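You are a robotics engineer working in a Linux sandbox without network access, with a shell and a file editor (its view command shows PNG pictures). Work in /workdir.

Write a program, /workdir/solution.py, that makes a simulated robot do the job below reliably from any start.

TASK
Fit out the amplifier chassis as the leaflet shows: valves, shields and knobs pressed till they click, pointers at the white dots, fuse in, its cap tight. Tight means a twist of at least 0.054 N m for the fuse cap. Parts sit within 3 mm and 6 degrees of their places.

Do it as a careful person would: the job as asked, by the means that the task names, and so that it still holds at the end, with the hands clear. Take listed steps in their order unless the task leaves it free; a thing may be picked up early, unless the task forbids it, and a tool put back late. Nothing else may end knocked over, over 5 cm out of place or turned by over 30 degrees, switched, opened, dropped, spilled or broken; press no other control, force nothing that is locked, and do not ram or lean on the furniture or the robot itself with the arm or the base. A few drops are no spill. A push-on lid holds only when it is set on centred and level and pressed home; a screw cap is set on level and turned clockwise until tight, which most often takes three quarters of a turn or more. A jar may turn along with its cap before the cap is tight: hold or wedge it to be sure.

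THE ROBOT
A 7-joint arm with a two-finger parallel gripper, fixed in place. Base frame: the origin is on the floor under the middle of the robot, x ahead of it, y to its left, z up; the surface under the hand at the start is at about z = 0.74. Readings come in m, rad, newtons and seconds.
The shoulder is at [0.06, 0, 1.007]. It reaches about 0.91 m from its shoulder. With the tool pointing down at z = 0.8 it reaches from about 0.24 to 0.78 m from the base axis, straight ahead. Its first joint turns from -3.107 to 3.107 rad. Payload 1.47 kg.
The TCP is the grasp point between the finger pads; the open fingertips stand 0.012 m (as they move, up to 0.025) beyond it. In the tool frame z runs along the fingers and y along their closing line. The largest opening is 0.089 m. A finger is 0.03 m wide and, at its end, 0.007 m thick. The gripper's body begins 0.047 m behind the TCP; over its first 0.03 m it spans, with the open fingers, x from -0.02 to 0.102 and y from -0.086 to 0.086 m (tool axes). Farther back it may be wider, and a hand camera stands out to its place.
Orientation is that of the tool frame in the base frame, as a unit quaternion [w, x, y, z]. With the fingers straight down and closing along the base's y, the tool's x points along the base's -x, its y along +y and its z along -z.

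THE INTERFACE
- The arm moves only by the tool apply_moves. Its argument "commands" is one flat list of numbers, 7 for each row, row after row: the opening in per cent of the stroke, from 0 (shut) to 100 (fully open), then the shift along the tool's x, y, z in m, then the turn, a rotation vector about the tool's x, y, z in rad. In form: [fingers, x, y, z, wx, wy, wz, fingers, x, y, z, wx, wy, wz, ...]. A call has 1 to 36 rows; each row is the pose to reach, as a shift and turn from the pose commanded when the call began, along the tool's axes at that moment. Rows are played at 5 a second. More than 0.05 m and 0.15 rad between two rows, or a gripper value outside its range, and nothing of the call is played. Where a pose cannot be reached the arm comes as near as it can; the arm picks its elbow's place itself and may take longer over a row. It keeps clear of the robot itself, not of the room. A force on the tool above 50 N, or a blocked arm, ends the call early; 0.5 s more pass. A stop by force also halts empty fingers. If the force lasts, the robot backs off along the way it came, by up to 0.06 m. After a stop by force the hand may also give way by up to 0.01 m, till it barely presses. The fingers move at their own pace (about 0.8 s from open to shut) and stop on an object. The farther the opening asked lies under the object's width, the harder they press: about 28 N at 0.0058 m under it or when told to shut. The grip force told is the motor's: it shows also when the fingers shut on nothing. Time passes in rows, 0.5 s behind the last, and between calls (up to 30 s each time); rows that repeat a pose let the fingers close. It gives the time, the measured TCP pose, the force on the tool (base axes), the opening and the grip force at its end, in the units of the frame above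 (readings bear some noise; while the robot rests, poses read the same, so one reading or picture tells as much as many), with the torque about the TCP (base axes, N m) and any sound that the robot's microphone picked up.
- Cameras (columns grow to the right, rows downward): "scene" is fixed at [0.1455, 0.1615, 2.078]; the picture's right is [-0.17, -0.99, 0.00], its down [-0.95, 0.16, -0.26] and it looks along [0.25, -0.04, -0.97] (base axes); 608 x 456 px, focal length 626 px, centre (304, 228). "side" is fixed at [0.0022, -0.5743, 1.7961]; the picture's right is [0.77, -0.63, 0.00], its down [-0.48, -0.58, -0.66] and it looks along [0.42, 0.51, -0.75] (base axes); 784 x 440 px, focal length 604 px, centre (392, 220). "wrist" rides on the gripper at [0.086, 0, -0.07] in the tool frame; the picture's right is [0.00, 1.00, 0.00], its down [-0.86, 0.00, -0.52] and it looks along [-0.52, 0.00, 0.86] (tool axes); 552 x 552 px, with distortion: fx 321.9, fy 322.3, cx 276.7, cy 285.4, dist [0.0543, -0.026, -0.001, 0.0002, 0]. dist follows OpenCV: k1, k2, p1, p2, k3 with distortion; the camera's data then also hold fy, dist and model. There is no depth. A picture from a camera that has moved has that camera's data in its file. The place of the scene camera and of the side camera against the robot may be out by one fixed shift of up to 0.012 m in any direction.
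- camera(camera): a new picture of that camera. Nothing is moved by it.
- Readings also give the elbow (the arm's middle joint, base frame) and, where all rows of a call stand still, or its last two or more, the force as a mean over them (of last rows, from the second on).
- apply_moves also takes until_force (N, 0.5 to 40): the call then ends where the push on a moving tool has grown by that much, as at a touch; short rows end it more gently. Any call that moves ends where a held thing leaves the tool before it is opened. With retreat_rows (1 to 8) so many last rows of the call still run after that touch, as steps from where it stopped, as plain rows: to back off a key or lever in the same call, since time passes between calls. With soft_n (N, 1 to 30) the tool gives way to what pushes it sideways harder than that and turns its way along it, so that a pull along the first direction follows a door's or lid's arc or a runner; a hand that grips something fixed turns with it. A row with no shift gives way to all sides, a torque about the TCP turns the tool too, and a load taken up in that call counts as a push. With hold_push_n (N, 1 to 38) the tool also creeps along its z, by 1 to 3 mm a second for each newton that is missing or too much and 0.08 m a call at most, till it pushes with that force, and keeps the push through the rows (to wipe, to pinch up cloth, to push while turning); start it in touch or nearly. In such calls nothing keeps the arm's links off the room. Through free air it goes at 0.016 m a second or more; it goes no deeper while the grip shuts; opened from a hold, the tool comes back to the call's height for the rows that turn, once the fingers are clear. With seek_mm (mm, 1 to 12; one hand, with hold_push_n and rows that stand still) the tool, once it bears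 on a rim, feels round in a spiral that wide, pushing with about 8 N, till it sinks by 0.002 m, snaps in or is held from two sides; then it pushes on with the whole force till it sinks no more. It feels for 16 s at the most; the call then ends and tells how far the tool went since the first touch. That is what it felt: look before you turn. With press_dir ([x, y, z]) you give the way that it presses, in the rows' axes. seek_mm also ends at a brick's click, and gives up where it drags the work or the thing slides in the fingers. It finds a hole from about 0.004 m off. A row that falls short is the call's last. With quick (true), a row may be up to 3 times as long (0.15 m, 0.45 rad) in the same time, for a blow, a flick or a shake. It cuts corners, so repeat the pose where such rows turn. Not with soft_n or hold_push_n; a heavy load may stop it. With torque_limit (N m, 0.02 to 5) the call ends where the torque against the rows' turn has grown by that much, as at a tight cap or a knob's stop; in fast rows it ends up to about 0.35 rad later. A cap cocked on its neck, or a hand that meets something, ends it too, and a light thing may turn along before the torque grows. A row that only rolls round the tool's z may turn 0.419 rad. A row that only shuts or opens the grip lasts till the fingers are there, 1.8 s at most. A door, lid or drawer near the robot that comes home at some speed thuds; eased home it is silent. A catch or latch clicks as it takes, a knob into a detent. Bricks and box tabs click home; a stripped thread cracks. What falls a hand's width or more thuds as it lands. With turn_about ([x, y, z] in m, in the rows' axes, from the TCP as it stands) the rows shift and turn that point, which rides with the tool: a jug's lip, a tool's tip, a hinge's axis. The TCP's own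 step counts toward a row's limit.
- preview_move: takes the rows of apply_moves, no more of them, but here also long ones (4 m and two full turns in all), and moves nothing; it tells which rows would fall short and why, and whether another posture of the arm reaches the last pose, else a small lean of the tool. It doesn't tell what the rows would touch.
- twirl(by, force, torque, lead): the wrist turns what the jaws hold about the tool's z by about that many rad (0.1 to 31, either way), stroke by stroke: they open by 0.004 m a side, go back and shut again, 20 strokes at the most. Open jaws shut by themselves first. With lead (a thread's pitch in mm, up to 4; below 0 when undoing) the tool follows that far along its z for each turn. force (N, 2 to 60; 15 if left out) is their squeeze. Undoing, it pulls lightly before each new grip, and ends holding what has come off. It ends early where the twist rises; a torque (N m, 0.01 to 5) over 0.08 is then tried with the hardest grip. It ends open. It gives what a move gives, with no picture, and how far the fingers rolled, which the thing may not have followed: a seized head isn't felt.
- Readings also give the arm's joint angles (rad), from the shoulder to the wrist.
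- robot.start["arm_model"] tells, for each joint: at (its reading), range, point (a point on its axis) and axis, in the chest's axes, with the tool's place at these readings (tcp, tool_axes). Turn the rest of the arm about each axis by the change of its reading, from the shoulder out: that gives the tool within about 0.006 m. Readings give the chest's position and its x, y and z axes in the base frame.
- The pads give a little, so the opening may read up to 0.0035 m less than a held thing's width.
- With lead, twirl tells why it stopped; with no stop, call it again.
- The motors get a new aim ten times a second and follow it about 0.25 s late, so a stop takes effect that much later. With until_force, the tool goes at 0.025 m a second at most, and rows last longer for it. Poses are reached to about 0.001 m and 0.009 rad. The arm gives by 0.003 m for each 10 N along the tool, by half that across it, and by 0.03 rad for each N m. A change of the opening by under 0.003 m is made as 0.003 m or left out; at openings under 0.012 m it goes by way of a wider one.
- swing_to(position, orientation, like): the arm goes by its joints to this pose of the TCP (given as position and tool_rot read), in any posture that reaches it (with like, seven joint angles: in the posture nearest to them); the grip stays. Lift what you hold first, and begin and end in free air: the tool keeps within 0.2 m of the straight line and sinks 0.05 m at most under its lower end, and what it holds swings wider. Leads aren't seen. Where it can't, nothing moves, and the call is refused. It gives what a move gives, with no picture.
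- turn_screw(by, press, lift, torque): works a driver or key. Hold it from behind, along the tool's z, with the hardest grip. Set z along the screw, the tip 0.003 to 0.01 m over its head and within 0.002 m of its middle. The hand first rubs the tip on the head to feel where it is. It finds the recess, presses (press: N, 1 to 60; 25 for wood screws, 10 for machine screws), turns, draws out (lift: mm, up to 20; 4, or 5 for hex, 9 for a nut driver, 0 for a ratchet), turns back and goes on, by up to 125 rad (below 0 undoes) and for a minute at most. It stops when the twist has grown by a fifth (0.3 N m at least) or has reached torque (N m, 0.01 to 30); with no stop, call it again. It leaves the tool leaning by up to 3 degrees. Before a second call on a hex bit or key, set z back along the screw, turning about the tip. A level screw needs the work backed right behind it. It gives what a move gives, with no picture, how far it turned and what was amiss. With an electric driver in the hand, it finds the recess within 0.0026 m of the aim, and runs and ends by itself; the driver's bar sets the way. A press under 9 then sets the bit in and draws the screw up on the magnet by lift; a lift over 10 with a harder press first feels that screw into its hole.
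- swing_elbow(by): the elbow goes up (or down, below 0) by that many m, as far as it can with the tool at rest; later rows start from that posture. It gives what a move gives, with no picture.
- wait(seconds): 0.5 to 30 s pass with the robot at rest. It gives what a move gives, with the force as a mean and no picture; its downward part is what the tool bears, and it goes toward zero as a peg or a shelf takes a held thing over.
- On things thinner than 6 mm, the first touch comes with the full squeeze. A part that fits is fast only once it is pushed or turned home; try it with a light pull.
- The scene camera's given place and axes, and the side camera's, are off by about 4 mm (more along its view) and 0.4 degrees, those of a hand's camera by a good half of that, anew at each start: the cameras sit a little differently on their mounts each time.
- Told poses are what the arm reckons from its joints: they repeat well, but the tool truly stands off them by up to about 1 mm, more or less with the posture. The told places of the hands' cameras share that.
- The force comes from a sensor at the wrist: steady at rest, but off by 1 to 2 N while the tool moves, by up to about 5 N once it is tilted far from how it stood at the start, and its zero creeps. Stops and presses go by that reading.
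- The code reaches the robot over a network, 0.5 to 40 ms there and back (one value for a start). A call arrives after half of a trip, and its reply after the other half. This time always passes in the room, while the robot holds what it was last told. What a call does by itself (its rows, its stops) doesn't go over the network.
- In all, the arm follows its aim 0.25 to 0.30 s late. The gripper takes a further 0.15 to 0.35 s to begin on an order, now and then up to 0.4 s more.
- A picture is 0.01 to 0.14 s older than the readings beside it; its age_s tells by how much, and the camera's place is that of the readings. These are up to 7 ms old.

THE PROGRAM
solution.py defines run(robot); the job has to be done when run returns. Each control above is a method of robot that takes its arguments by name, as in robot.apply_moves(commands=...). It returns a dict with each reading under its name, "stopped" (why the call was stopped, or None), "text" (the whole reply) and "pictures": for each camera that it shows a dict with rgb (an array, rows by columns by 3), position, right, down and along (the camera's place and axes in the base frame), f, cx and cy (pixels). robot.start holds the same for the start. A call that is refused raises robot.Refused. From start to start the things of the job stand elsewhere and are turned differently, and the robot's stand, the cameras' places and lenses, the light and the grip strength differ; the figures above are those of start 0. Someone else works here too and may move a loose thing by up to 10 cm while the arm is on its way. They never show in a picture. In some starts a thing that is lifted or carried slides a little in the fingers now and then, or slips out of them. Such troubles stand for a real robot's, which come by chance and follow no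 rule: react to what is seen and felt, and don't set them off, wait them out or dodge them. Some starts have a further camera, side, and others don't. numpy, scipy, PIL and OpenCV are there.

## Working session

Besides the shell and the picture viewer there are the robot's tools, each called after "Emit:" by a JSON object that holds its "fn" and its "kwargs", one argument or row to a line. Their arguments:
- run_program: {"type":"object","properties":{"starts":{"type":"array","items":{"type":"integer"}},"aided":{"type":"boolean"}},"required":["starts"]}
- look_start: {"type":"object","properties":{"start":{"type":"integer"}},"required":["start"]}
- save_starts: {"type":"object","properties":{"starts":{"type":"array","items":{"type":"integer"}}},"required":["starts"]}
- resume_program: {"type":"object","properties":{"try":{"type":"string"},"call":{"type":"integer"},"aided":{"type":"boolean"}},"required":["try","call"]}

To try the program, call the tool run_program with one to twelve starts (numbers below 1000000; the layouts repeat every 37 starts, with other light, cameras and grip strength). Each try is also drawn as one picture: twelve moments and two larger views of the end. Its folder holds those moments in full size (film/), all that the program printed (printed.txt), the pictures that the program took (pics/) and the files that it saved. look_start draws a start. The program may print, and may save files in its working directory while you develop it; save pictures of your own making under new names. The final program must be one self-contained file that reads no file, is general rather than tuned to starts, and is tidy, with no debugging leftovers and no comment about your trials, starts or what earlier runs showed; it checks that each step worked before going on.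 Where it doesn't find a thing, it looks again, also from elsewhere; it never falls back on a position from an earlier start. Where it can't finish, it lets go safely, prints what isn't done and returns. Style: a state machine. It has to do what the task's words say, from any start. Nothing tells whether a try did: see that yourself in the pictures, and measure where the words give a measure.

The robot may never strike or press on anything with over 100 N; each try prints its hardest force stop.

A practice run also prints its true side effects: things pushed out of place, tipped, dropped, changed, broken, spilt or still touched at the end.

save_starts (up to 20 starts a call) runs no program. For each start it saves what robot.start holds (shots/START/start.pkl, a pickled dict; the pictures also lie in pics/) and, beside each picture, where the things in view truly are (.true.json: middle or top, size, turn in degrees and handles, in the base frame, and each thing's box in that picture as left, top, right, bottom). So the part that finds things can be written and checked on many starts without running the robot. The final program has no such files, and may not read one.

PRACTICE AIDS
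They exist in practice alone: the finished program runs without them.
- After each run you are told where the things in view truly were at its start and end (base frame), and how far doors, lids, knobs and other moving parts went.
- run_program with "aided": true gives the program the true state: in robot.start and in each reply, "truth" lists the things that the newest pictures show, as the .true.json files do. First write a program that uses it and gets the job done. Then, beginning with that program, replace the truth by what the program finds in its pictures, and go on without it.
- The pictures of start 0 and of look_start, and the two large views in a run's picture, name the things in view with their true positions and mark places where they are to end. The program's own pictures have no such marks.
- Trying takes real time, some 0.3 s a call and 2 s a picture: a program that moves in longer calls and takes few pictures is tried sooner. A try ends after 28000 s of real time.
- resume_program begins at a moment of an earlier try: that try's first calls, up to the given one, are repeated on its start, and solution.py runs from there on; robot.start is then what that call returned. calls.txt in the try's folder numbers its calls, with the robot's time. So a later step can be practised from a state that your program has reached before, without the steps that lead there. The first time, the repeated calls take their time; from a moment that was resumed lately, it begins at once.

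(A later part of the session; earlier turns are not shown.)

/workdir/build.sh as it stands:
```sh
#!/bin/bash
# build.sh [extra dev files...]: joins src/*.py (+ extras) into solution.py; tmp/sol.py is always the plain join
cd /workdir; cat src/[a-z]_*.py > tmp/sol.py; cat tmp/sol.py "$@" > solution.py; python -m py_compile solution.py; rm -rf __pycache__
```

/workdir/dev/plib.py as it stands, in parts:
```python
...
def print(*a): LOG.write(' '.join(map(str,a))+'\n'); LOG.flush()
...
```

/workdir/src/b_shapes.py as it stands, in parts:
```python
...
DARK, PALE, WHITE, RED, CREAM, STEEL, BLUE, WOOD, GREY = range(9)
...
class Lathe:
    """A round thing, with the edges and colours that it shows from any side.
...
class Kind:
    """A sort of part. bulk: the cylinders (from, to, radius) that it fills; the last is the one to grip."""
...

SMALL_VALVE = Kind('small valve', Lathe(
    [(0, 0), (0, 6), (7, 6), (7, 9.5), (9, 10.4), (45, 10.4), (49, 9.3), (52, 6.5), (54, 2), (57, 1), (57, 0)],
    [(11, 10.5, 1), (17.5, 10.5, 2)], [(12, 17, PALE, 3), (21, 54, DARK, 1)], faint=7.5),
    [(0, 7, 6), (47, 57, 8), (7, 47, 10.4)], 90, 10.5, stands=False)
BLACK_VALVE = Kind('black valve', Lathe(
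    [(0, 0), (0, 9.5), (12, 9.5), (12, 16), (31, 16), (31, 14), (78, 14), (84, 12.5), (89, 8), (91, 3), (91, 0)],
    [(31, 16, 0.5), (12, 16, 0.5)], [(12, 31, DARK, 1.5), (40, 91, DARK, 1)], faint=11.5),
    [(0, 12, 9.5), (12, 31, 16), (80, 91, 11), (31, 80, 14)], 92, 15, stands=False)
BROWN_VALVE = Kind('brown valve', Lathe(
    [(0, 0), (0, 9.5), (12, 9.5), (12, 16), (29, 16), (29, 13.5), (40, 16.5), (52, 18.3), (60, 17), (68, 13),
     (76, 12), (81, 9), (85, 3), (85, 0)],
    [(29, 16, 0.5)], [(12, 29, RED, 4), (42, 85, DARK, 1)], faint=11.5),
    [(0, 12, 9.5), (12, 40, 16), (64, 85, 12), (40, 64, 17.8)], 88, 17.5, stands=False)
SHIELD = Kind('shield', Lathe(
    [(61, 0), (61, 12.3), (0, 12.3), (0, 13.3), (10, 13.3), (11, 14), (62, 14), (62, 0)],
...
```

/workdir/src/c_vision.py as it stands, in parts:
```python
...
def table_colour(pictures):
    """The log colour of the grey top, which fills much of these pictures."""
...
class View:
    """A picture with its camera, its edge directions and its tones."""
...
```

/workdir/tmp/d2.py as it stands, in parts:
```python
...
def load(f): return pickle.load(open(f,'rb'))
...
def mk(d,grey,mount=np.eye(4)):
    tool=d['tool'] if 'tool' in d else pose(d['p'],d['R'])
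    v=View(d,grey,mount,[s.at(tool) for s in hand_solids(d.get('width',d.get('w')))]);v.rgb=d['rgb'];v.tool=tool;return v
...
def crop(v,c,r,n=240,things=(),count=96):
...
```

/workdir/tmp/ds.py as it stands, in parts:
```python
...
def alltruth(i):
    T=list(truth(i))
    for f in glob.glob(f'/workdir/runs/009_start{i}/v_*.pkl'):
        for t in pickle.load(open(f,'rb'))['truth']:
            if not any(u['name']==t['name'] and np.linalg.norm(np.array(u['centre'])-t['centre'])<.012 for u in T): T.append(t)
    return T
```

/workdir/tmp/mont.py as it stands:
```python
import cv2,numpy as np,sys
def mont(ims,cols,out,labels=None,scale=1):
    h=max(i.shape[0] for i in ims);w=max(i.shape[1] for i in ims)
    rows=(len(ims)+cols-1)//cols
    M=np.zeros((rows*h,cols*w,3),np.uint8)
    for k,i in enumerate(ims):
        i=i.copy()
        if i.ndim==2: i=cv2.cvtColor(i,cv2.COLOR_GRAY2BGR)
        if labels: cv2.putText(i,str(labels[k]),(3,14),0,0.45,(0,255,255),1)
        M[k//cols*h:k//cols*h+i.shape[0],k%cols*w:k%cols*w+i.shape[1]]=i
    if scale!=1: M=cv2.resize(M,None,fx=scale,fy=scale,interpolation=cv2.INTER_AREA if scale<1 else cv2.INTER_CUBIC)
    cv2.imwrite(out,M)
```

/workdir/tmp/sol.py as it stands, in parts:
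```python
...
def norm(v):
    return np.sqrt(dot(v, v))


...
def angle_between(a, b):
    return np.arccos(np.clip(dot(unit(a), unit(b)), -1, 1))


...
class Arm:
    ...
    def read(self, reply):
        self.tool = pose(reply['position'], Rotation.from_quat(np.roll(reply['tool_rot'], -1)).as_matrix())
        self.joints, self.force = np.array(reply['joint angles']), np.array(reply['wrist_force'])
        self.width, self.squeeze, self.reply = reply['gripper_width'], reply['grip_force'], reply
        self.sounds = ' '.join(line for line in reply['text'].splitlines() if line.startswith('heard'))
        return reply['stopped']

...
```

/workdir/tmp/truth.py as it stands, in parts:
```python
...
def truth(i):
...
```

```bash
cd /workdir && cat src/e_arm.py src/f_plan.py src/g_eyes.py dev/hook.py dev/q1.py
```

```text
# ----------------------------------------------------------------------------------------- arm

DOWN = turn(Y, np.pi)


class Trouble(Exception):
    """A step did not go as planned."""


class Kinematics:
    """The arm's joints, for telling beforehand what it can reach and how it will give."""

    STIFFNESS = np.array([1500, 1500, 1000, 1000, 1000, 800, 800])

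    def __init__(self, start):
        model = start['arm_model']
        chest = pose(start['chest position'], np.transpose(start['chest axes']))
        self.points, self.axes = transform(chest, np.array(model['point'])), unit(rotate(chest, np.array(model['axis'])))
        self.tool = chest @ pose(model['tcp'], np.transpose(model['tool_axes']))
        self.rest, self.limits, self.shoulder = np.array(model['at']), np.array(model['range']).T, self.points[1]

    def chain(self, joints):
        """The joints' places and axes, and the tool's pose, for a stack of joint angles."""
        motion, points, axes = np.tile(np.eye(4), (len(joints), 1, 1)), [], []
        for point, axis, angles in zip(self.points, self.axes, (joints - self.rest).T):
            points.append(transform(motion, point))
            axes.append(rotate(motion, axis))
            motion = motion @ pose(point) @ turn(axis, angles) @ pose(-point)
        return np.stack(points, 1), np.stack(axes, 1), motion @ self.tool

    def solve(self, frames):
        """Elbow-up joint angles for a stack of tool poses, and their ease: 0 out of reach, 1 comfortable."""
        joints = np.tile([0, 0.3, 0, 1.6, 0, 1.3, 0], (len(frames), 1))
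        joints[:, 0] = self.bearing(place_of(frames) - 0.25 * axis_of(frames))
        for _ in range(14):
            points, axes, tool = self.chain(joints)
            miss = np.hstack([place_of(frames) - place_of(tool), 0.3 * np.cross(axis_of(tool), axis_of(frames))])
            rates = np.concatenate([np.cross(axes, place_of(tool)[:, None] - points), 0.3 * axes], -1)
            rates[:, 2] = 0
            step = np.linalg.solve(rates @ rates.swapaxes(1, 2) + 1e-5 * np.eye(7), rates @ miss[..., None])[..., 0]
            joints[:, :6] += step[:, :6] / np.maximum(abs(step[:, :6]).max(1, keepdims=True) / 0.4, 1)
            joints[:, 3] = np.clip(joints[:, 3], 0.35, 3.1)
        joints[:, 6] = np.arctan2(dot(axis_of(frames, 0), axis_of(tool, 1)), dot(axis_of(frames, 0), axis_of(tool, 0)))
        room = np.minimum(joints - self.limits[0], self.limits[1] - joints).min(1)
        ease = np.min([ramp(room, 0.05, 0.3), ramp(joints[:, 3], 0.45, 0.8), ramp(abs(joints[:, 4]), 2.0, 1.4),
                       ramp(joints[:, 5], 0.2, 0.45), ramp(abs(joints[:, 6]), 2.75, 2.3)], 0)
        return joints, ease * (norm(miss) < 0.5 * MM)

    def links(self, joints):
        """Points along the middle of the wrist and the forearm."""
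        points, axes, tool = self.chain(joints)
        return np.stack([place_of(tool) - axis_of(tool) * back for back in (0.18, 0.22, 0.25)]
                        + [points[:, 5] - axes[:, 4] * back for back in (0, 0.07, 0.14, 0.21, 0.28)], 1)

    def give(self, joints):
        """The matrix that tells how far the tool yields to a force, in m/N."""
        points, axes, tool = (column[0] for column in self.chain(joints[None]))
        rates, own = np.cross(axes, place_of(tool) - points), tool[:3, :3]
        return rates.T / self.STIFFNESS @ rates + own * (0.2 * MM, 0.2 * MM, 0.3 * MM) @ own.T

    def bearing(self, places):
        return np.arctan2(places[..., 1] - self.shoulder[1], places[..., 0] - self.shoulder[0])

    def to_polar(self, frame, wrist):
        """(bearing, radius, height, two leans, roll) of a tool pose, with the roll wound like the wrist joint."""
        bearing = self.bearing(place_of(frame))
        local = turn(Z, -bearing) @ frame
        upright = aligned(local, -Z)
        roll = -np.arctan2(upright[1, 0], upright[0, 0])
        return np.array([bearing, norm((place_of(frame) - self.shoulder)[:2]), frame[2, 3],
                         *turn_between(upright, local)[:2], wrist + wrap(roll - wrist)])

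    def from_polar(self, polar):
        bearing, radius, height, lean_x, lean_y, roll = np.moveaxis(np.asarray(polar), -1, 0)
        return (shift(*self.shoulder[:2]) @ turn(Z, bearing) @ shift(radius, 0, height)
                @ turn(vec(lean_x, lean_y)) @ DOWN @ turn(Z, roll + np.pi))


class Arm:
    """Moves the tool in straight lines, and keeps track of the pose that the robot was last told."""

    def __init__(self, robot):
        self.robot, self.kinematics = robot, Kinematics(robot.start)
        self.read(robot.start)
        self.aim, self.opening = self.tool, self.width

    def read(self, reply):
        self.tool = pose(reply['position'], Rotation.from_quat(np.roll(reply['tool_rot'], -1)).as_matrix())
        self.joints, self.force = np.array(reply['joint angles']), np.array(reply['wrist_force'])
        self.width, self.squeeze, self.reply = reply['gripper_width'], reply['grip_force'], reply
        self.sounds = ' '.join(line for line in reply['text'].splitlines() if line.startswith('heard'))
        return reply['stopped']

    def perform(self, control, **arguments):
        """Runs one of the robot's own routines, which leave the tool where they see fit."""
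        stopped = self.read(getattr(self.robot, control)(**arguments))
        self.aim = self.tool
        return stopped

    def play(self, frames, **options):
        """Takes the tool through these poses. Tells whether a touch, if one is asked for, ended it."""
        for batch in np.array_split(frames, (len(frames) + 19) // 20):
            rows = step_between(np.eye(4), inverse(self.aim) @ batch)
            rows = np.insert(rows, 0, np.clip(100 * self.opening / OPEN, 0, 100), axis=1)
            stopped = self.read(self.robot.apply_moves(commands=rows.ravel().tolist(), **options))
            if stopped and options and 'as was asked' in stopped:
                way = step_between(self.aim, batch[-1])
                share = dot(place_of(self.tool) - place_of(self.aim), way[:3]) / max(dot(way[:3], way[:3]), 1e-9)
                self.aim = nudge(self.aim, way * np.clip(share, 0, 1))
                return True
            self.aim = batch[-1]
            if stopped or 'out of reach' in self.reply['text']:
                self.aim = self.tool
                raise Trouble(stopped or 'a pose was out of reach')
        return False

    def line(self, goal, stride=0.02, **options):
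        way = step_between(self.aim, goal)
        count = int(max(norm(way[:3]) / stride, norm(way[3:]) / 0.12)) + 1
        return self.play(nudge(self.aim, np.linspace(0, 1, count + 1)[1:, None] * way), **options)

    def rise(self, height, stride=0.02):
        self.line(shift(z=height) @ self.aim, stride)

    def feel(self, goal, force=3.0, stride=0.004):
        """Moves toward the goal and tells whether something was touched on the way."""
        return self.line(goal, stride, until_force=force)

    def trim(self):
        """In free air the tool is where it was told to be, but for noise: this keeps the two in step."""
        self.aim = nudge(self.aim, 0.4 * step_between(self.aim, self.tool))

    def jaws(self, opening):
        self.opening = min(opening, OPEN)
        self.play(np.array([self.aim] * 2))


# ------------------------------------------------------------------------------------ planning

FAR = 0.025
CRUISE = 0.162


def skin(solid, spacing):
    """Points all over a solid's faces."""
    points = vec(*combinations(*(np.linspace(-half, half, int(2 * half / spacing) + 2) for half in solid.half)))
    points = points[(abs(points) >= solid.half).any(1)]
    if solid.cylinder:
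        points[:, :2] /= np.maximum(norm(points[:, :2]) / solid.half[0], 1)[:, None]
    return transform(solid.frame, points)


@functools.cache
def hand_skin(millimetres):
    return np.concatenate([skin(solid, max(0.004, -0.13 * solid.frame[2, 3]))
                           for solid in hand_solids(millimetres * MM)]).astype(np.float32)


def hand_points(width):
    return hand_skin(round(width / MM))


def clearance(frames, points, solids):
    """For each pose, the least distance from the points that ride with it to the solids, up to FAR."""
    points = transform(frames.astype(np.float32), points)
    gaps = np.full(points.shape[:-1], FAR)
    x, y, z = np.ascontiguousarray(np.moveaxis(points, -1, 0))
    least, most = vec(x.min(), y.min(), z.min()), vec(x.max(), y.max(), z.max())
    for solid in solids:
        low, high = solid.corners().min(0) - FAR, solid.corners().max(0) + FAR
        if (low < most).all() and (high > least).all():
            near = np.nonzero((z < high[2]) & (x > low[0]) & (x < high[0]) & (y > low[1]) & (y < high[1]))
            gaps[near] = np.minimum(gaps[near], solid.distance(points[near]))
    return gaps.min(-1)


def lowest(frames, points):
    return (frames[..., 2, :3] @ points.T).min(-1) + frames[..., 2, 3]


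class Planner:
    """Chooses poses and paths that the arm can reach and that keep clear of the known world."""

    def __init__(self, kinematics, world):
        self.kinematics, self.world = kinematics, world

    def ease(self, frames):
        """As Kinematics.solve tells it, but 0 also where the wrist or forearm would touch something."""
        joints, ease = self.kinematics.solve(frames)
        links = self.kinematics.links(joints)
        for solid in self.world.solids():
            ease *= solid.distance(links).min(1) > 0.065
        return ease

    def above(self, frames, points):
        """The poses raised till the hand and its load pass over everything but the leaflet."""
        return shift(z=np.maximum(self.world.table + CRUISE - lowest(frames, points), 0)) @ frames

    def route(self, start, wrist, goal, points):
        """Poses that lead from one raised pose to another, round the leaflet if need be."""
        kinematics = self.kinematics
        ends = np.array([kinematics.to_polar(start, wrist),
                         kinematics.to_polar(goal, kinematics.solve(goal[None])[0][0, 6])])
        needed = min(0.012, clearance(np.array([start, goal]), points, self.world.solids()).min() - 2 * MM)
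        for height, radius in ((0, 1), (0, 0.6), (0.25, 0.6), (0, 0.5), (0.25, 0.5), (0.33, 0.6), (0.33, 0.5), (0.4, 0.42)):
            vias = ends.copy()
            vias[:, 1], vias[:, 2] = np.minimum(ends[:, 1], radius), np.maximum(ends[:, 2], self.world.table + height)
            legs = []
            for a, b in itertools.pairwise([ends[0], *vias, ends[1]]):
                fine = kinematics.from_polar(np.linspace(a, b, 21))
                steps = step_between(fine[:-1], fine[1:]) * 20
                count = int(np.ceil(max(norm(steps[:, :3]).max() / 0.04, norm(steps[:, 3:]).max() / 0.14) - 1e-3))
                legs.append(np.linspace(a, b, count + 1)[1:])
            path = self.above(kinematics.from_polar(np.concatenate(legs + [ends[1:]])), points)
            bad = (self.ease(path) == 0) | (clearance(path, points, self.world.solids()) < needed)
            if not bad[np.argmin(bad):].any():
                return path
        raise Trouble('no clear way for the arm')

    def viewpoint(self, target, direction, start, wrist, without=None, remove=0.2):
        """A tool pose from which the camera sees the target from about that direction, or None."""
        yaw, lean_x, lean_y, right, down, far = combinations(
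            round_about(20), (-0.3, 0, 0.3), (-0.3, 0, 0.3, 0.55), (-0.4, 0, 0.4), (-0.55, -0.3, -0.05), (1, 1.2, 1.45, 1.75))
        frames = turn(Z, yaw) @ DOWN @ turn(vec(lean_x, lean_y))
        back = -(frames[:, :3, :3] @ rotate(LENS, unit(vec(right, down, 1)))[..., None])[..., 0]
        frames[:, :3, 3] = target + back * (remove * far)[:, None] - rotate(frames, place_of(LENS))
        roll = wrap(self.kinematics.bearing(place_of(frames)) - yaw - np.pi)
        cost = (4 * angle_between(back, direction) + 1.2 * far + np.hypot(lean_x, lean_y) + 0.8 * abs(right)
                + abs(down + 0.25) + 0.15 * abs(roll - wrist) + norm(place_of(frames) - place_of(start)))
        solids, points = self.world.solids(without), hand_points(OPEN)
        usable = (lowest(frames, points) > self.world.table + CRUISE) & (abs(roll) < 2.6)
        for solid in solids:
            usable &= solid.depth(target, back) > remove * far
        frames = frames[usable][np.argsort(cost[usable])]
        for batch in np.array_split(frames, len(frames) // 100 + 1) if len(frames) else ():
            batch = batch[self.ease(batch) > 0.3]
            batch = batch[clearance(batch, points, solids) > 0.02] if len(batch) else batch
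            if len(batch):
                return batch[0]
        return None


# ------------------------------------------------------------------------------------- looking

class Observer:
    """Takes the hand camera about and keeps the world up to date with what it sees."""

    def __init__(self, robot):
        self.robot, self.arm, self.world = robot, Arm(robot), World()
        self.planner = Planner(self.arm.kinematics, self.world)
        self.mount, self.grey = np.eye(4), None

    def travel(self, goal, load=np.zeros((0, 3), np.float32)):
        """Goes straight up, then across to the pose above the goal."""
        points = np.concatenate([hand_points(self.arm.width), hand_points(self.arm.opening), load])
        raised = self.planner.above(self.arm.aim, points)
        if raised[2, 3] > self.arm.aim[2, 3] + 0.005:
            self.arm.line(raised, 0.03)
        self.raise_elbow(points)
        self.arm.play(self.planner.route(raised, self.arm.joints[6], self.planner.above(goal, points), points))
        self.arm.trim()
        self.raise_elbow(points)

    def raise_elbow(self, points):
        """The elbow wanders as the tool moves; this brings it back to where the planner has it."""
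        arm = self.arm
        joints, ease = (column[0] for column in arm.kinematics.solve(arm.tool[None]))
        if ease > 0 and abs(joints - arm.joints).max() > 0.4:
            swept = arm.kinematics.chain(np.linspace(arm.joints, joints, 5))[2]
            if clearance(swept, points, self.world.solids()).min() > 0.012:
                arm.perform('swing_to', position=arm.reply['position'], orientation=arm.reply['tool_rot'],
                            like=joints.tolist())

    def picture(self, camera='wrist'):
        picture = self.robot.camera(camera=camera)['pictures'][camera]
        return dict(picture, tool=self.arm.tool, width=self.arm.width)

    def view(self, picture):
        hand = [solid.at(picture['tool']) for solid in hand_solids(picture['width'])]
        return View(picture, self.grey, self.mount, hand).shade(self.world.furniture())

    def look_at(self, target, direction, **options):
        """A list with one view of the target from about that direction, or none if it cannot be had."""
        goal = self.planner.viewpoint(target, direction, self.arm.aim, self.arm.joints[6], **options)
        if goal is None:
            return []
        self.arm.opening = OPEN
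        self.travel(goal)
        return [self.view(self.picture())]

    def bearing_of_work(self):
        """The direction in which the cameras see most of the chassis's blue."""
        kinematics = self.arm.kinematics
        places = grid_around(vec(*kinematics.shoulder[:2], TABLE + 0.05), 0.8, 0.01)
        blue = np.zeros(len(places))
        for picture in (self.picture('scene'), self.picture()):
            blue += View(picture, table_colour([picture])).shade([]).tone_match(places, BLUE)[0] > 0.8
        bearings, present = kinematics.bearing(places), kinematics.bearing(place_of(self.arm.tool))
        return present + np.median(wrap(bearings[blue > 0] - present)) if blue.any() else present

    def sweep(self, middle, span):
        """Pictures from high above the leaflet, along an arc over the table."""
        kinematics, pictures = self.arm.kinematics, []
        bearings = middle + np.linspace(-span, span, int(2 * span / 0.3) + 1)
        side = 1.0 if self.arm.joints[6] > 0 else -1.0
        for bearing in bearings[::1 if kinematics.bearing(place_of(self.arm.tool)) < middle else -1]:
            self.travel(kinematics.from_polar([bearing + 0.05 * side, 0.55, TABLE + 0.325, -0.3 * side, 0, 1.57 * side]))
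            pictures.append(self.picture())
        return pictures

    def find_furniture(self, span=0.8):
        pictures = self.sweep(self.bearing_of_work(), span)
        self.grey = table_colour(pictures)
        views, world = [self.view(picture) for picture in pictures], self.world
        scene = self.picture('scene')
        scene = View(scene, table_colour([scene]))
        centre = vec(*views[len(views) // 2].eye[:2], TABLE)
        for fixture in (CHASSIS, FITTINGS_BLOCK, VALVE_BLOCK, LEAFLET):
            sources = [view.shade(world.furniture()) for view in views + [scene] * (fixture is LEAFLET)]
            frame, merit = world.find_fixture(fixture, sources, centre, 0.5)
            if merit < 0.5:
                raise Trouble(f'the {fixture.name} was not found')
            world.fixtures[fixture], centre = frame, place_of(world.fixtures.get(CHASSIS, frame))
        world.tell_blocks_apart(views)
        return views


# ---- dev hook
import pickle as _pk, time as _t, traceback as _tb
np.set_printoptions(precision=2,suppress=True,linewidth=200)
_LOG=open('log.txt','w');_N={'pic':0,'call':0,'clock':0}
def log(*a): _LOG.write('[%d c%d p%d] '%(_N['clock'],_N['call'],_N['pic'])+' '.join(map(str,a))+'\n'); _LOG.flush()
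TRUTH=[]
_pic=Observer.picture
def _picture(self,camera='wrist'):
    o=self.robot.camera(camera=camera);_N['call']+=1
    d=dict(o['pictures'][camera],tool=self.arm.tool,width=self.arm.width)
    TRUTH[:]=o.get('truth') or []
    e=dict(d,truth=o.get('truth'),cam=camera,q=self.arm.joints);e['rgb']=cv2.imencode('.jpg',d['rgb'][...,::-1],[cv2.IMWRITE_JPEG_QUALITY,98,cv2.IMWRITE_JPEG_SAMPLING_FACTOR,cv2.IMWRITE_JPEG_SAMPLING_FACTOR_444])[1]
    _N['pic']+=1;_pk.dump(e,open('v%03d.pkl'%_N['pic'],'wb'));return d
Observer.picture=_picture
_read=Arm.read
_MV=open('moves.txt','w')
def _rd(self,reply):
    r=_read(self,reply);_N['clock']=reply['clock'];_N['call']+=hasattr(self,'aim')
    ex=[l for l in reply['text'].split('\n') if l.split(':')[0] not in('clock','position','tool_rot','wrist_force','torque','gripper_width','grip_force','joint angles','elbow','chest position','chest axes','mean force',"joints allow a turn about the tool's z of")]
    _MV.write(f"c{_N['call']} t{reply['clock']:.1f} p{place_of(self.tool)*1000} f{self.force} tq{reply['torque']} w{self.width*1000:.1f} g{self.squeeze} q{self.joints} {[e[:160] if 'as was asked' not in e else 'touch' for e in ex]}\n");_MV.flush()
    return r
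Arm.read=_rd
def run(robot):
    o=Observer(robot);w=o.world
    try:
        o.find_furniture();log('fix',{f.name:(place_of(x)*1000,np.degrees(np.arctan2(x[1,0],x[0,0]))) for f,x in w.fixtures.items()})
        _pk.dump({f.name:x for f,x in w.fixtures.items()},open('fix.pkl','wb'))
        def blockviews(fx):
            F=w.fixtures[fx]
            for x,y in ((85,-115),(90,0),(85,115),(-85,115),(-90,0),(-85,-115)):
                t=transform(F,vec(x,y,12)*MM);t[2]=w.ground(t)[2]+.012
                v=o.look_at(t,Z+.3*unit(rotate(F,vec(x,y))),remove=.23);log(fx.name,len(v),o.arm.joints)
        first=sorted((VALVE_BLOCK,FITTINGS_BLOCK),key=lambda f:norm(place_of(w.fixtures[f])-place_of(o.arm.tool)))
        blockviews(first[0])
        F=w.fixtures[CHASSIS]
        for x,d in ((-.06,(-.6,-.3)),(0,(0,-.8)),(.06,(.6,-.3)),(.06,(0,0)),(0,(0,.6)),(-.06,(0,0))):
            v=o.look_at(transform(F,vec(x,-.02,.06)),rotate(F,vec(*d,1)));log('chassis',len(v),o.arm.joints)
        blockviews(first[1])
        a=o.arm;o.travel(a.kinematics.from_polar([a.kinematics.bearing(place_of(a.tool)),.45,1.0,0,0,0]))
        q=a.kinematics.solve(a.aim[None])[0][0];log('ik',q,a.joints)
        a.perform('swing_to',position=a.reply['position'],orientation=a.reply['tool_rot'],like=q.tolist());log('swung',a.joints)
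    except Exception: log(_tb.format_exc())
```

```bash
cd /workdir && cat tmp/d2.py tmp/c1.py tmp/c3.py tmp/c4.py tmp/truth.py; ls tmp shots | head -100
```

```text
from sol import *
import time,sys,pickle,glob
from mont import mont
np.set_printoptions(precision=2,suppress=True,linewidth=220)
S2=[1,2,4,13,14,17,20,21,22,24,25,31,33]
KN={SMALL_VALVE:'small valve',BLACK_VALVE:'black output valve',BROWN_VALVE:'brown rectifier valve',SHIELD:'valve shield',RED_KNOB:'red knob',CREAM_KNOB:'cream knob',FUSE:'amplifier fuse',CAP:'fuse cap'}
FX={'chassis':CHASSIS,'valve block':VALVE_BLOCK,'fittings block':FITTINGS_BLOCK,'leaflet':LEAFLET}
def load(f): return pickle.load(open(f,'rb'))
def run_dir(i): return i if isinstance(i,str) else f'/workdir/runs/{"010" if i==4 else "011"}_start{i}'
def pic(i,k):
    d=load(f'{run_dir(i)}/v{k:03d}.pkl');d['rgb']=cv2.imdecode(d['rgb'],1)[...,::-1];return d
def truth2(i):
    T=[]
    for f in sorted(glob.glob(run_dir(i)+'/v0*.pkl'))[:27]:
        for t in load(f)['truth']:
            if not any(u['name']==t['name'] and np.linalg.norm(np.array(u['centre'])-t['centre'])<.012 for u in T): T.append(t)
    return T
def mk(d,grey,mount=np.eye(4)):
    tool=d['tool'] if 'tool' in d else pose(d['p'],d['R'])
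    v=View(d,grey,mount,[s.at(tool) for s in hand_solids(d.get('width',d.get('w')))]);v.rgb=d['rgb'];v.tool=tool;return v
def err(f,t): return np.r_[(place_of(f)[:2]-t['centre'][:2])*1000,place_of(f)[2]*1000-740,np.degrees(wrap(np.arctan2(f[1,0],f[0,0])-np.radians(t['yaw'])))]
def crop(v,c,r,n=240,things=(),count=96):
    uv=v.project(np.array(c,float))[0];h=r*v.focal[0]/dot(c-v.eye,axis_of(v.camera));sc=n/(2*h)
    im=cv2.warpAffine(np.ascontiguousarray(v.rgb[...,::-1]),np.array([[sc,0,n/2-sc*uv[0]],[0,sc,n/2-sc*uv[1]]]),(n,n),flags=cv2.INTER_CUBIC)
    for shape,frame in things:
        p=shape.marks(frame[None],v.eye,count)[0][0];px,_,ok=v.find(p)
        for a,o in zip((px-uv)*sc+n/2,ok):
            if abs(a).max()<3000: cv2.circle(im,tuple(np.int32(np.round(a))),1,(0,255,0) if o else (0,0,255),-1)
    return im
from d2 import *
out={};R={}
for i in S2:
    T=truth2(i);g=lambda n:[t for t in T if n in t['name']][0]
    F={FX[n]:f for n,f in load(run_dir(i)+'/fix.pkl').items()};w=World();w.fixtures=F
    grey=table_colour([pic(i,k) for k in range(3,9)]);mount=np.eye(4)
    V=[mk(pic(i,k),grey).shade(w.furniture()) for k in range(3,28) if k!=9]
    ch,cov=fit(CHASSIS,F[CHASSIS],V,freedoms(.01,.005,0,.1),(8,6,4,3,2,1.2,1,1),mount)
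    print(i,err(ch,g('chassis')),step_between(np.eye(4),mount)*1000,[err(F[f],g(f.name)).round(0) for f in (VALVE_BLOCK,FITTINGS_BLOCK,LEAFLET)])
    F[CHASSIS]=ch;out[i]=(grey,mount,{f.name:x for f,x in F.items()})
    for v in V[12:18]:
        for j,(l,p) in enumerate(CHASSIS.fittings):
            f=ch@pose(p);P,Tn=(c[0] for c in l.marks(f[None],v.eye,128)[:2])
            if v.find(P)[2].mean()<.9: continue
            P,N,o,m,px=v.edge_offsets(P,Tn,1.5);R.setdefault(j,[]).append(np.c_[transform(inverse(f),P)*1000,rotate(inverse(f),N),o*1000,m])
        P,N,o,m,px=v.edge_offsets(transform(ch,CHASSIS.points),rotate(ch,CHASSIS.tangents),2);R.setdefault('e',[]).append(np.c_[transform(inverse(ch),P)*1000,rotate(inverse(ch),N),o*1000,m])
    if i in (1,24): 
        ims=globals().setdefault('ims',[]);ims+=[crop(V[k],transform(ch,SEATS[n]+Z*.006),.022,260,[(SOCKETS[n],ch@pose(SEATS[n]))],64) for n,k in (('V1',12),('V3',13),('V4',14),('FUSE',14),('FUSE',15),('TONE',12))]
pickle.dump(out,open('fix2.pkl','wb'));mont(ims,6,'a.png')
for j,r in R.items():
    r=np.concatenate(r)
    if j=='e':
        for ax,s in ((0,1),(0,-1),(1,1),(1,-1)):
            k=r[:,ax]*s>abs(r[:,ax]).max()-.1;print('edge',ax,s,np.percentile(r[k,6]*np.sign(r[k,3+ax])*s,[25,50,75]))
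        continue
    rad=np.hypot(r[:,0],r[:,1]);key=np.round(rad,1)+1j*np.round(r[:,2],1);ks,c=np.unique(key,return_counts=True);ks=ks[c>.06*len(r)];k=np.isin(key,ks);r,rad,key=r[k],rad[k],key[k]
    A=np.c_[r[:,3:5],np.concatenate([np.c_[dot(r[:,3:5],r[:,:2])/rad,r[:,5]]*(key==q)[:,None] for q in ks],1)];x=np.zeros(A.shape[1])
    for _ in range(10):
        W=r[:,7]/(1+((r[:,6]-A@x)/.3)**2);x=np.linalg.solve((A.T*W)@A+np.eye(len(x)),(A.T*W)@r[:,6])
    print(j,CHASSIS.fittings[j][1][:2]*1000+x[:2],[(round(q.real+a,2),round(q.imag+b,2)) for q,(a,b) in zip(ks.tolist(),x[2:].reshape(-1,2).tolist())],'mad %.2f'%np.median(abs(r[:,6]-A@x)))
from d2 import *
FIX=load('fix2.pkl')
def world(i):
    grey,mount,F=FIX[i];w=World();w.fixtures={FX[n]:f.copy() for n,f in F.items()}
    for f in w.fixtures.values(): f[2,3]=w.table
    V=[mk(pic(i,k),grey,mount).shade(w.furniture()) for k in range(3,28) if k!=9]
    for fx in (VALVE_BLOCK,FITTINGS_BLOCK,LEAFLET): w.fixtures[fx]=fit(fx,w.fixtures[fx],V,freedoms(.005,spin=.03),(6,4,2,1))[0]
    for v in V: v.shade(w.furniture())
    return w,V
if __name__=='__main__':
  for i in map(int,sys.argv[1:]):
    T=truth2(i);w,V=world(i);out=[];t0=time.time();print(i)
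    for fx,kinds in ((VALVE_BLOCK,list(KN)[:3]),(FITTINGS_BLOCK,list(KN)[3:])):
      c=place_of(w.fixtures[fx]);U=min((V[6:12],V[18:24]),key=lambda U:norm(U[0].eye-c))
      P=w.busy_places(U,c,.25);P=P[(w.gap(fx,P)<.12)&(w.gap(CHASSIS,P)>0)]
      for kind in kinds:
        n=KN[kind];C=sorted(w.candidates(kind,P,U,10),key=lambda p:-p.merit);s='';keep=[]
        for p in C:
            if any(p.overlaps(q) for q in keep): continue
            keep.append(p)
            t=min(T,key=lambda t:norm(p.middle-t['centre']));d=norm(p.middle-t['centre'])*1000
            e,tn=match(kind.shape,p.frame[None],U);ok=t['name']==n and d<6
            if ok: out.append((n,p.frame))
            if ok or len(keep)<=sum(t['name']==n for t in T)+1: s+=f" {'*' if ok else t['name'][:5] if d<30 else '-'}{p.merit*100:.0f}"+(f"(t{np.degrees(tilt_of(p.frame)):.0f}/{t['tilt']})" if ok and abs(np.degrees(tilt_of(p.frame))-t['tilt'])>6 else '')
        print('  ',kind.name[:6],s,end=';')
    print('   %.1fs'%(time.time()-t0));pickle.dump(out,open(f'det{i}.pkl','wb'))
from c3 import *
ims=[];L=[]
for i in (2,24):
    T=truth2(i);w,V=world(i);D=load(f'det{i}.pkl');seen=set()
    t=[t for t in T if 'amplifier fuse'==t['name']][0];D.append((t['name'],pose([*t['centre'][:2],w.table+.005])))
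    for n,f in D:
        kind=[k for k in KN if KN[k]==n][0];key=(n,tilt_of(f)>1)
        if key in seen or kind is RED_KNOB: continue
        seen.add(key);c=Part(kind,f).middle
        U=[v for v in V[6:] if v.find(kind.shape.marks(f[None],v.eye,32)[0][0])[2].mean()>.6 and norm(v.eye-c)<.3]
        f=fit(kind.shape,f,U,freedoms(.002,.002,.05,.05) if key[1] else freedoms(.002),(2,1.2,1))[0]
        U.sort(key=lambda v:-np.sin(angle_between(v.eye-c,axis_of(f)))/norm(v.eye-c))
        ims.append(crop(U[0],c,kind.length*.55+.005,320,[(kind.shape,f)],72));L.append(f'{i} {n}')
mont(ims,6,'a.png',L)
import json,pickle,numpy as np,os
def truth(i):
    th={}
    for j in (i%37,i%37+37,i%37+74,i%37+111):
      for c in ['scene','side','wrist']:
        f=f'/workdir/shots/{j}/pics/000_{c}.true.json'
        if not os.path.exists(f): continue
        for t in json.load(open(f))['things']:
            if not any(k[0]==t['name'] and np.linalg.norm(np.array(k[1])-t['centre'])<0.012 for k in th):
                th[(t['name'],tuple(t['centre']))]=t
    return [t for k,t in sorted(th.items())]
if __name__=='__main__':
  for i in range(37):
    T=truth(i)
    ch=[t for t in T if t['name']=='amplifier chassis'][0]
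    a=np.radians(ch['yaw']);R=np.array([[np.cos(a),np.sin(a)],[-np.sin(a),np.cos(a)]])
    s=''
    for t in T:
        if t['tilt']>3 or (t['foot_top_z'][0]<0.743 and t['size'][0]<0.1):
            p=R@(np.array(t['centre'][:2])-ch['centre'][:2])
            d=np.linalg.norm(np.maximum(np.abs(p)-[.16,.095],0))
            s+=f" {t['name'].replace('valve shield','shield').replace(' output valve','').replace(' valve','').replace(' knob','').replace('fuse ','')}(t{t['tilt']},d{d*1000:.0f},r{np.hypot(t['centre'][0]-.06,t['centre'][1]):.2f})"
    print(i,len(T),s)
  print(set(t['name'] for i in range(37) for t in truth(i)))
  print(set(k for i in range(37) for t in truth(i) for k in t))
shots:
0
1
10
11
12
13
14
15
16
17
18
19
2
20
21
22
23
24
25
26
27
28
29
3
30
31
32
33
34
35
36
37
38
39
4
5
6
7
8
9

tmp:
a.png
b.png
ba0.py
ba1.py
ba2.py
c1.py
c11.npy
c2.py
c3.py
c4.py
c5.py
cam.py
col.py
crops.py
d2.py
det1.pkl
det13.pkl
det14.pkl
det17.pkl
det2.pkl
det20.pkl
det21.pkl
det22.pkl
det24.pkl
det25.pkl
det31.pkl
det33.pkl
det4.pkl
ds.py
fix.pkl
fix2.pkl
lf.py
m1.py
m2.py
mont.py
o1
o2
prof.py
sc0.png
sc1.png
sc2.png
sc3.png
sol.py
t1.py
t2.py
top.png
truth.py
wr0.png
wr1.png
wr2.png
wr3.png
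```

View /workdir/start0/pics/000_wrist.png

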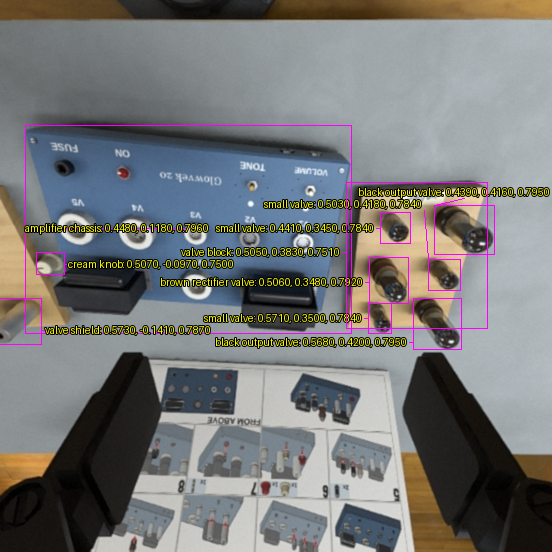

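```bash
cd /workdir/tmp && python truth.py && cat ds.py mont.py | head -40; python - <<'E'
from truth import *
for t in truth(21): print(t)
E
```

```text
0 15  cream(t0,d49,r0.46)
1 15  cream(t101,d25,r0.51) cap(t0,d175,r0.45) small(t90,d32,r0.54) small(t90,d29,r0.63)
2 15  black(t92,d267,r0.58) cap(t89,d188,r0.27) shield(t73,d131,r0.55) shield(t90,d75,r0.54)
3 14  cap(t0,d173,r0.54) shield(t90,d45,r0.60)
4 14  black(t92,d214,r0.55) shield(t90,d25,r0.64)
5 14  black(t92,d207,r0.52) cap(t0,d153,r0.41) shield(t90,d127,r0.55) shield(t90,d276,r0.64)
6 14  black(t92,d173,r0.60) cream(t0,d96,r0.60) cap(t0,d288,r0.54)
7 14  black(t92,d267,r0.48) cap(t88,d148,r0.46) small(t90,d109,r0.55)
8 14  black(t92,d164,r0.58) small(t90,d82,r0.74) shield(t90,d61,r0.64)
9 14  black(t92,d298,r0.59) cap(t180,d204,r0.53) shield(t90,d35,r0.67)
10 14  cap(t0,d92,r0.50) small(t90,d44,r0.56)
11 14  small(t90,d34,r0.55) shield(t90,d55,r0.51)
12 14  black(t92,d198,r0.48) small(t90,d107,r0.49) small(t90,d244,r0.66) shield(t90,d173,r0.69)
13 14  black(t92,d256,r0.59) cream(t100,d82,r0.47) small(t90,d101,r0.51) small(t90,d71,r0.69)
14 14  cap(t180,d319,r0.58) small(t90,d78,r0.59) small(t90,d70,r0.72) shield(t90,d34,r0.76)
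15 14  small(t90,d77,r0.69)
16 13  black(t92,d241,r0.66) cap(t0,d149,r0.51) small(t90,d45,r0.60) small(t90,d50,r0.73) shield(t90,d162,r0.73)
17 14  black(t92,d140,r0.65) cap(t0,d186,r0.47) small(t90,d42,r0.39) small(t90,d57,r0.57) shield(t111,d42,r0.51)
18 14  black(t92,d293,r0.61) cream(t101,d90,r0.53) small(t90,d77,r0.64) shield(t90,d127,r0.67)
19 14  black(t92,d240,r0.45) cap(t180,d83,r0.38) small(t90,d113,r0.49) small(t90,d90,r0.60) shield(t90,d176,r0.72)
20 14  black(t92,d252,r0.57) small(t90,d90,r0.72) shield(t111,d230,r0.69)
21 13  cream(t180,d30,r0.56) cap(t0,d277,r0.50) small(t90,d87,r0.58) shield(t90,d76,r0.62)
22 14  black(t92,d298,r0.66) cap(t0,d166,r0.51) small(t90,d119,r0.56) shield(t90,d21,r0.67)
23 14  black(t92,d174,r0.55) shield(t90,d44,r0.59)
24 13  black(t92,d142,r0.48) cap(t0,d200,r0.48) small(t90,d16,r0.45) small(t90,d47,r0.64) shield(t90,d18,r0.54)
25 13  black(t92,d187,r0.57) cream(t101,d13,r0.49) cap(t88,d203,r0.34) small(t90,d76,r0.53)
26 14  cream(t0,d31,r0.55) cap(t180,d236,r0.51) small(t90,d47,r0.59) small(t90,d28,r0.66)
27 14  black(t92,d221,r0.66) cream(t100,d139,r0.55) small(t90,d108,r0.76)
28 15  cap(t180,d226,r0.45) small(t90,d47,r0.56) small(t90,d85,r0.74)
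29 15  small(t90,d83,r0.55) small(t90,d134,r0.73) shield(t90,d162,r0.57)
30 14  black(t92,d99,r0.53) cream(t0,d141,r0.53) small(t90,d88,r0.76) shield(t90,d64,r0.65)
31 14  small(t90,d42,r0.58) small(t90,d28,r0.66) shield(t90,d17,r0.51) shield(t90,d169,r0.63)
32 13  black(t92,d164,r0.38) cap(t89,d157,r0.45)
33 14  black(t92,d191,r0.59) cap(t180,d268,r0.39) shield(t73,d113,r0.54)
34 14  cream(t0,d82,r0.51) cap(t0,d173,r0.40) shield(t90,d27,r0.59)
35 13  cream(t101,d133,r0.65) small(t90,d107,r0.79)
36 14  cap(t0,d238,r0.62) small(t90,d145,r0.73) shield(t90,d26,r0.64)
{'small valve', 'amplifier chassis', 'brown rectifier valve', 'amplifier fuse', 'fittings block', 'valve shield', 'amplifier leaflet', 'fuse cap', 'black output valve', 'red knob', 'cream knob', 'valve block'}
{'tilt', 'foot_top_z', 'size', 'yaw', 'name', 'centre', 'box'}
import glob,pickle,numpy as np
from truth import truth
S=[2,8,9,14,17,21,24,25,26,30,35]
def alltruth(i):
    T=list(truth(i))
    for f in glob.glob(f'/workdir/runs/009_start{i}/v_*.pkl'):
        for t in pickle.load(open(f,'rb'))['truth']:
            if not any(u['name']==t['name'] and np.linalg.norm(np.array(u['centre'])-t['centre'])<.012 for u in T): T.append(t)
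    return T
import cv2,numpy as np,sys
def mont(ims,cols,out,labels=None,scale=1):
    h=max(i.shape[0] for i in ims);w=max(i.shape[1] for i in ims)
    rows=(len(ims)+cols-1)//cols
    M=np.zeros((rows*h,cols*w,3),np.uint8)
    for k,i in enumerate(ims):
        i=i.copy()
        if i.ndim==2: i=cv2.cvtColor(i,cv2.COLOR_GRAY2BGR)
        if labels: cv2.putText(i,str(labels[k]),(3,14),0,0.45,(0,255,255),1)
        M[k//cols*h:k//cols*h+i.shape[0],k%cols*w:k%cols*w+i.shape[1]]=i
    if scale!=1: M=cv2.resize(M,None,fx=scale,fy=scale,interpolation=cv2.INTER_AREA if scale<1 else cv2.INTER_CUBIC)
    cv2.imwrite(out,M)
{'name': 'amplifier chassis', 'centre': [0.369, 0.441, 0.796], 'size': [0.32, 0.19, 0.113], 'yaw': -155.0, 'tilt': 0, 'foot_top_z': [0.74, 0.853], 'box': [245, 171, 392, 278]}
{'name': 'amplifier fuse', 'centre': [0.49, 0.222, 0.761], 'size': [0.006, 0.006, 0.032], 'yaw': -45.0, 'tilt': 0, 'foot_top_z': [0.745, 0.777]}
{'name': 'black output valve', 'centre': [0.116, 0.649, 0.795], 'size': [0.032, 0.032, 0.091], 'yaw': -49.0, 'tilt': 0, 'foot_top_z': [0.75, 0.841], 'box': [227, 114, 243, 138]}
{'name': 'black output valve', 'centre': [0.214, 0.734, 0.795], 'size': [0.032, 0.032, 0.091], 'yaw': -49.0, 'tilt': 0, 'foot_top_z': [0.75, 0.841], 'box': [273, 91, 286, 116]}
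{'name': 'brown rectifier valve', 'centre': [0.211, 0.639, 0.792], 'size': [0.037, 0.037, 0.085], 'yaw': -49.0, 'tilt': 0, 'foot_top_z': [0.75, 0.835], 'box': [263, 126, 278, 148]}
{'name': 'cream knob', 'centre': [0.493, 0.361, 0.75], 'size': [0.025, 0.025, 0.02], 'yaw': 116.0, 'tilt': 180, 'foot_top_z': [0.74, 0.76], 'box': [357, 260, 368, 271]}
{'name': 'fuse cap', 'centre': [0.551, 0.115, 0.751], 'size': [0.022, 0.022, 0.023], 'yaw': 10.0, 'tilt': 0, 'foot_top_z': [0.74, 0.763], 'box': [365, 370, 376, 381]}
{'name': 'red knob', 'centre': [0.583, 0.216, 0.766], 'size': [0.025, 0.025, 0.02], 'yaw': 5.0, 'tilt': 0, 'foot_top_z': [0.756, 0.776], 'box': [385, 327, 397, 339]}
{'name': 'small valve', 'centre': [0.165, 0.692, 0.784], 'size': [0.022, 0.022, 0.057], 'yaw': -49.0, 'tilt': 0, 'foot_top_z': [0.755, 0.813], 'box': [253, 110, 263, 125]}
{'name': 'small valve', 'centre': [0.205, 0.565, 0.751], 'size': [0.022, 0.022, 0.057], 'yaw': -152.0, 'tilt': 90, 'foot_top_z': [0.74, 0.762], 'box': [253, 164, 275, 176]}
{'name': 'small valve', 'centre': [0.26, 0.681, 0.784], 'size': [0.022, 0.022, 0.057], 'yaw': -49.0, 'tilt': 0, 'foot_top_z': [0.755, 0.813], 'box': [289, 120, 297, 135]}
{'name': 'valve shield', 'centre': [0.569, 0.346, 0.77], 'size': [0.028, 0.028, 0.062], 'yaw': 149.0, 'tilt': 90, 'foot_top_z': [0.756, 0.784], 'box': [379, 270, 408, 284]}
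{'name': 'valve shield', 'centre': [0.629, 0.262, 0.787], 'size': [0.028, 0.028, 0.062], 'yaw': -45.0, 'tilt': 0, 'foot_top_z': [0.756, 0.818], 'box': [407, 310, 426, 323]}
```

```bash
cd /workdir && python - <<'E'
import re
s=open('src/b_shapes.py').read()
a=s.index("SMALL_VALVE = Kind(");b=s.index("SHIELD = Kind(")
s=s[:a]+'''SMALL_VALVE = Kind('small valve', Lathe(
    [(0, 0), (0, 6), (7, 6), (7, 9.5), (9, 10.6), (45.5, 10.6), (49.5, 9.4), (52.5, 6.3), (54, 2), (56.5, 1), (57, 0)],
    [(10.5, 10.7, 1), (16.8, 10.7, 2), (45, 10.7, 0.3)], [(11.5, 16, PALE, 2), (21, 54, DARK, 1)], faint=7.5),
    [(0, 7, 6), (47, 57, 8), (7, 47, 10.5)], 90, 10.6, stands=False)
BLACK_VALVE = Kind('black valve', Lathe(
    [(0, 0), (0, 9.5), (12, 9.5), (12, 16), (31, 16), (31, 14.7), (77, 14.7), (83.5, 13), (88.8, 8.4), (91, 3), (91, 0)],
    [(31, 16, 0.5), (78, 14.7, 0.3)], [(12, 31, DARK, 1.5), (40, 91, DARK, 1)], faint=11.5),
    [(0, 12, 9.5), (12, 31, 16), (80, 91, 11), (31, 80, 14.2)], 92, 15, stands=False)
BROWN_VALVE = Kind('brown valve', Lathe(
    [(0, 0), (0, 9.5), (12, 9.5), (12, 15.8), (29.5, 15.8), (33, 15.3), (48.5, 18.3), (58.5, 18.2), (68, 11.8),
     (74, 11.5), (81, 8.7), (85, 3), (85, 0)],
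    [(29.5, 15.8, 0.5), (70, 11.8, 0.3)], [(12, 29, RED, 4), (42, 85, DARK, 1)], faint=11.5),
    [(0, 12, 9.5), (12, 40, 16), (64, 85, 12), (40, 64, 17.8)], 88, 17.5, stands=False)
'''+s[b:]
open('src/b_shapes.py','w').write(s)
E
./build.sh dev/hook.py dev/q1.py; cd tmp; cat > e1.py <<'E'
from d2 import *
from ds import alltruth
ims=[];L=[]
for name,r in (('amplifier fuse',.02),('red knob',.022),('cream knob',.022),('fuse cap',.022)):
  for i in (2,9,21,25):
    t=[t for t in alltruth(i) if t['name']==name][0];c=np.array(t['centre'])
    V=[]
    for f in glob.glob(f'/workdir/runs/009_start{i}/v_[pc]*.pkl'):
        d=load(f);v=View.__new__(View)
        if norm(np.array(d['position'])-c)<.26 and angle_between(c-d['position'],np.array(d['along']))<.5: V.append((norm(np.array(d['position'])-c),f,d))
    V.sort(key=lambda x:x[:2]);seen=[]
    for _,f,d in V:
        if any(norm(np.array(d['position'])-s)<.02 for s in seen): continue
        seen.append(np.array(d['position']));ims.append(crop(mk(d,table_colour([d])),c,r,200));L.append(f'{i} {_:.2f}')
        if len(seen)==2: break
mont(ims,8,'a.png',L)
E
rm -f a.png; python e1.py
```

```text
(no output)
```

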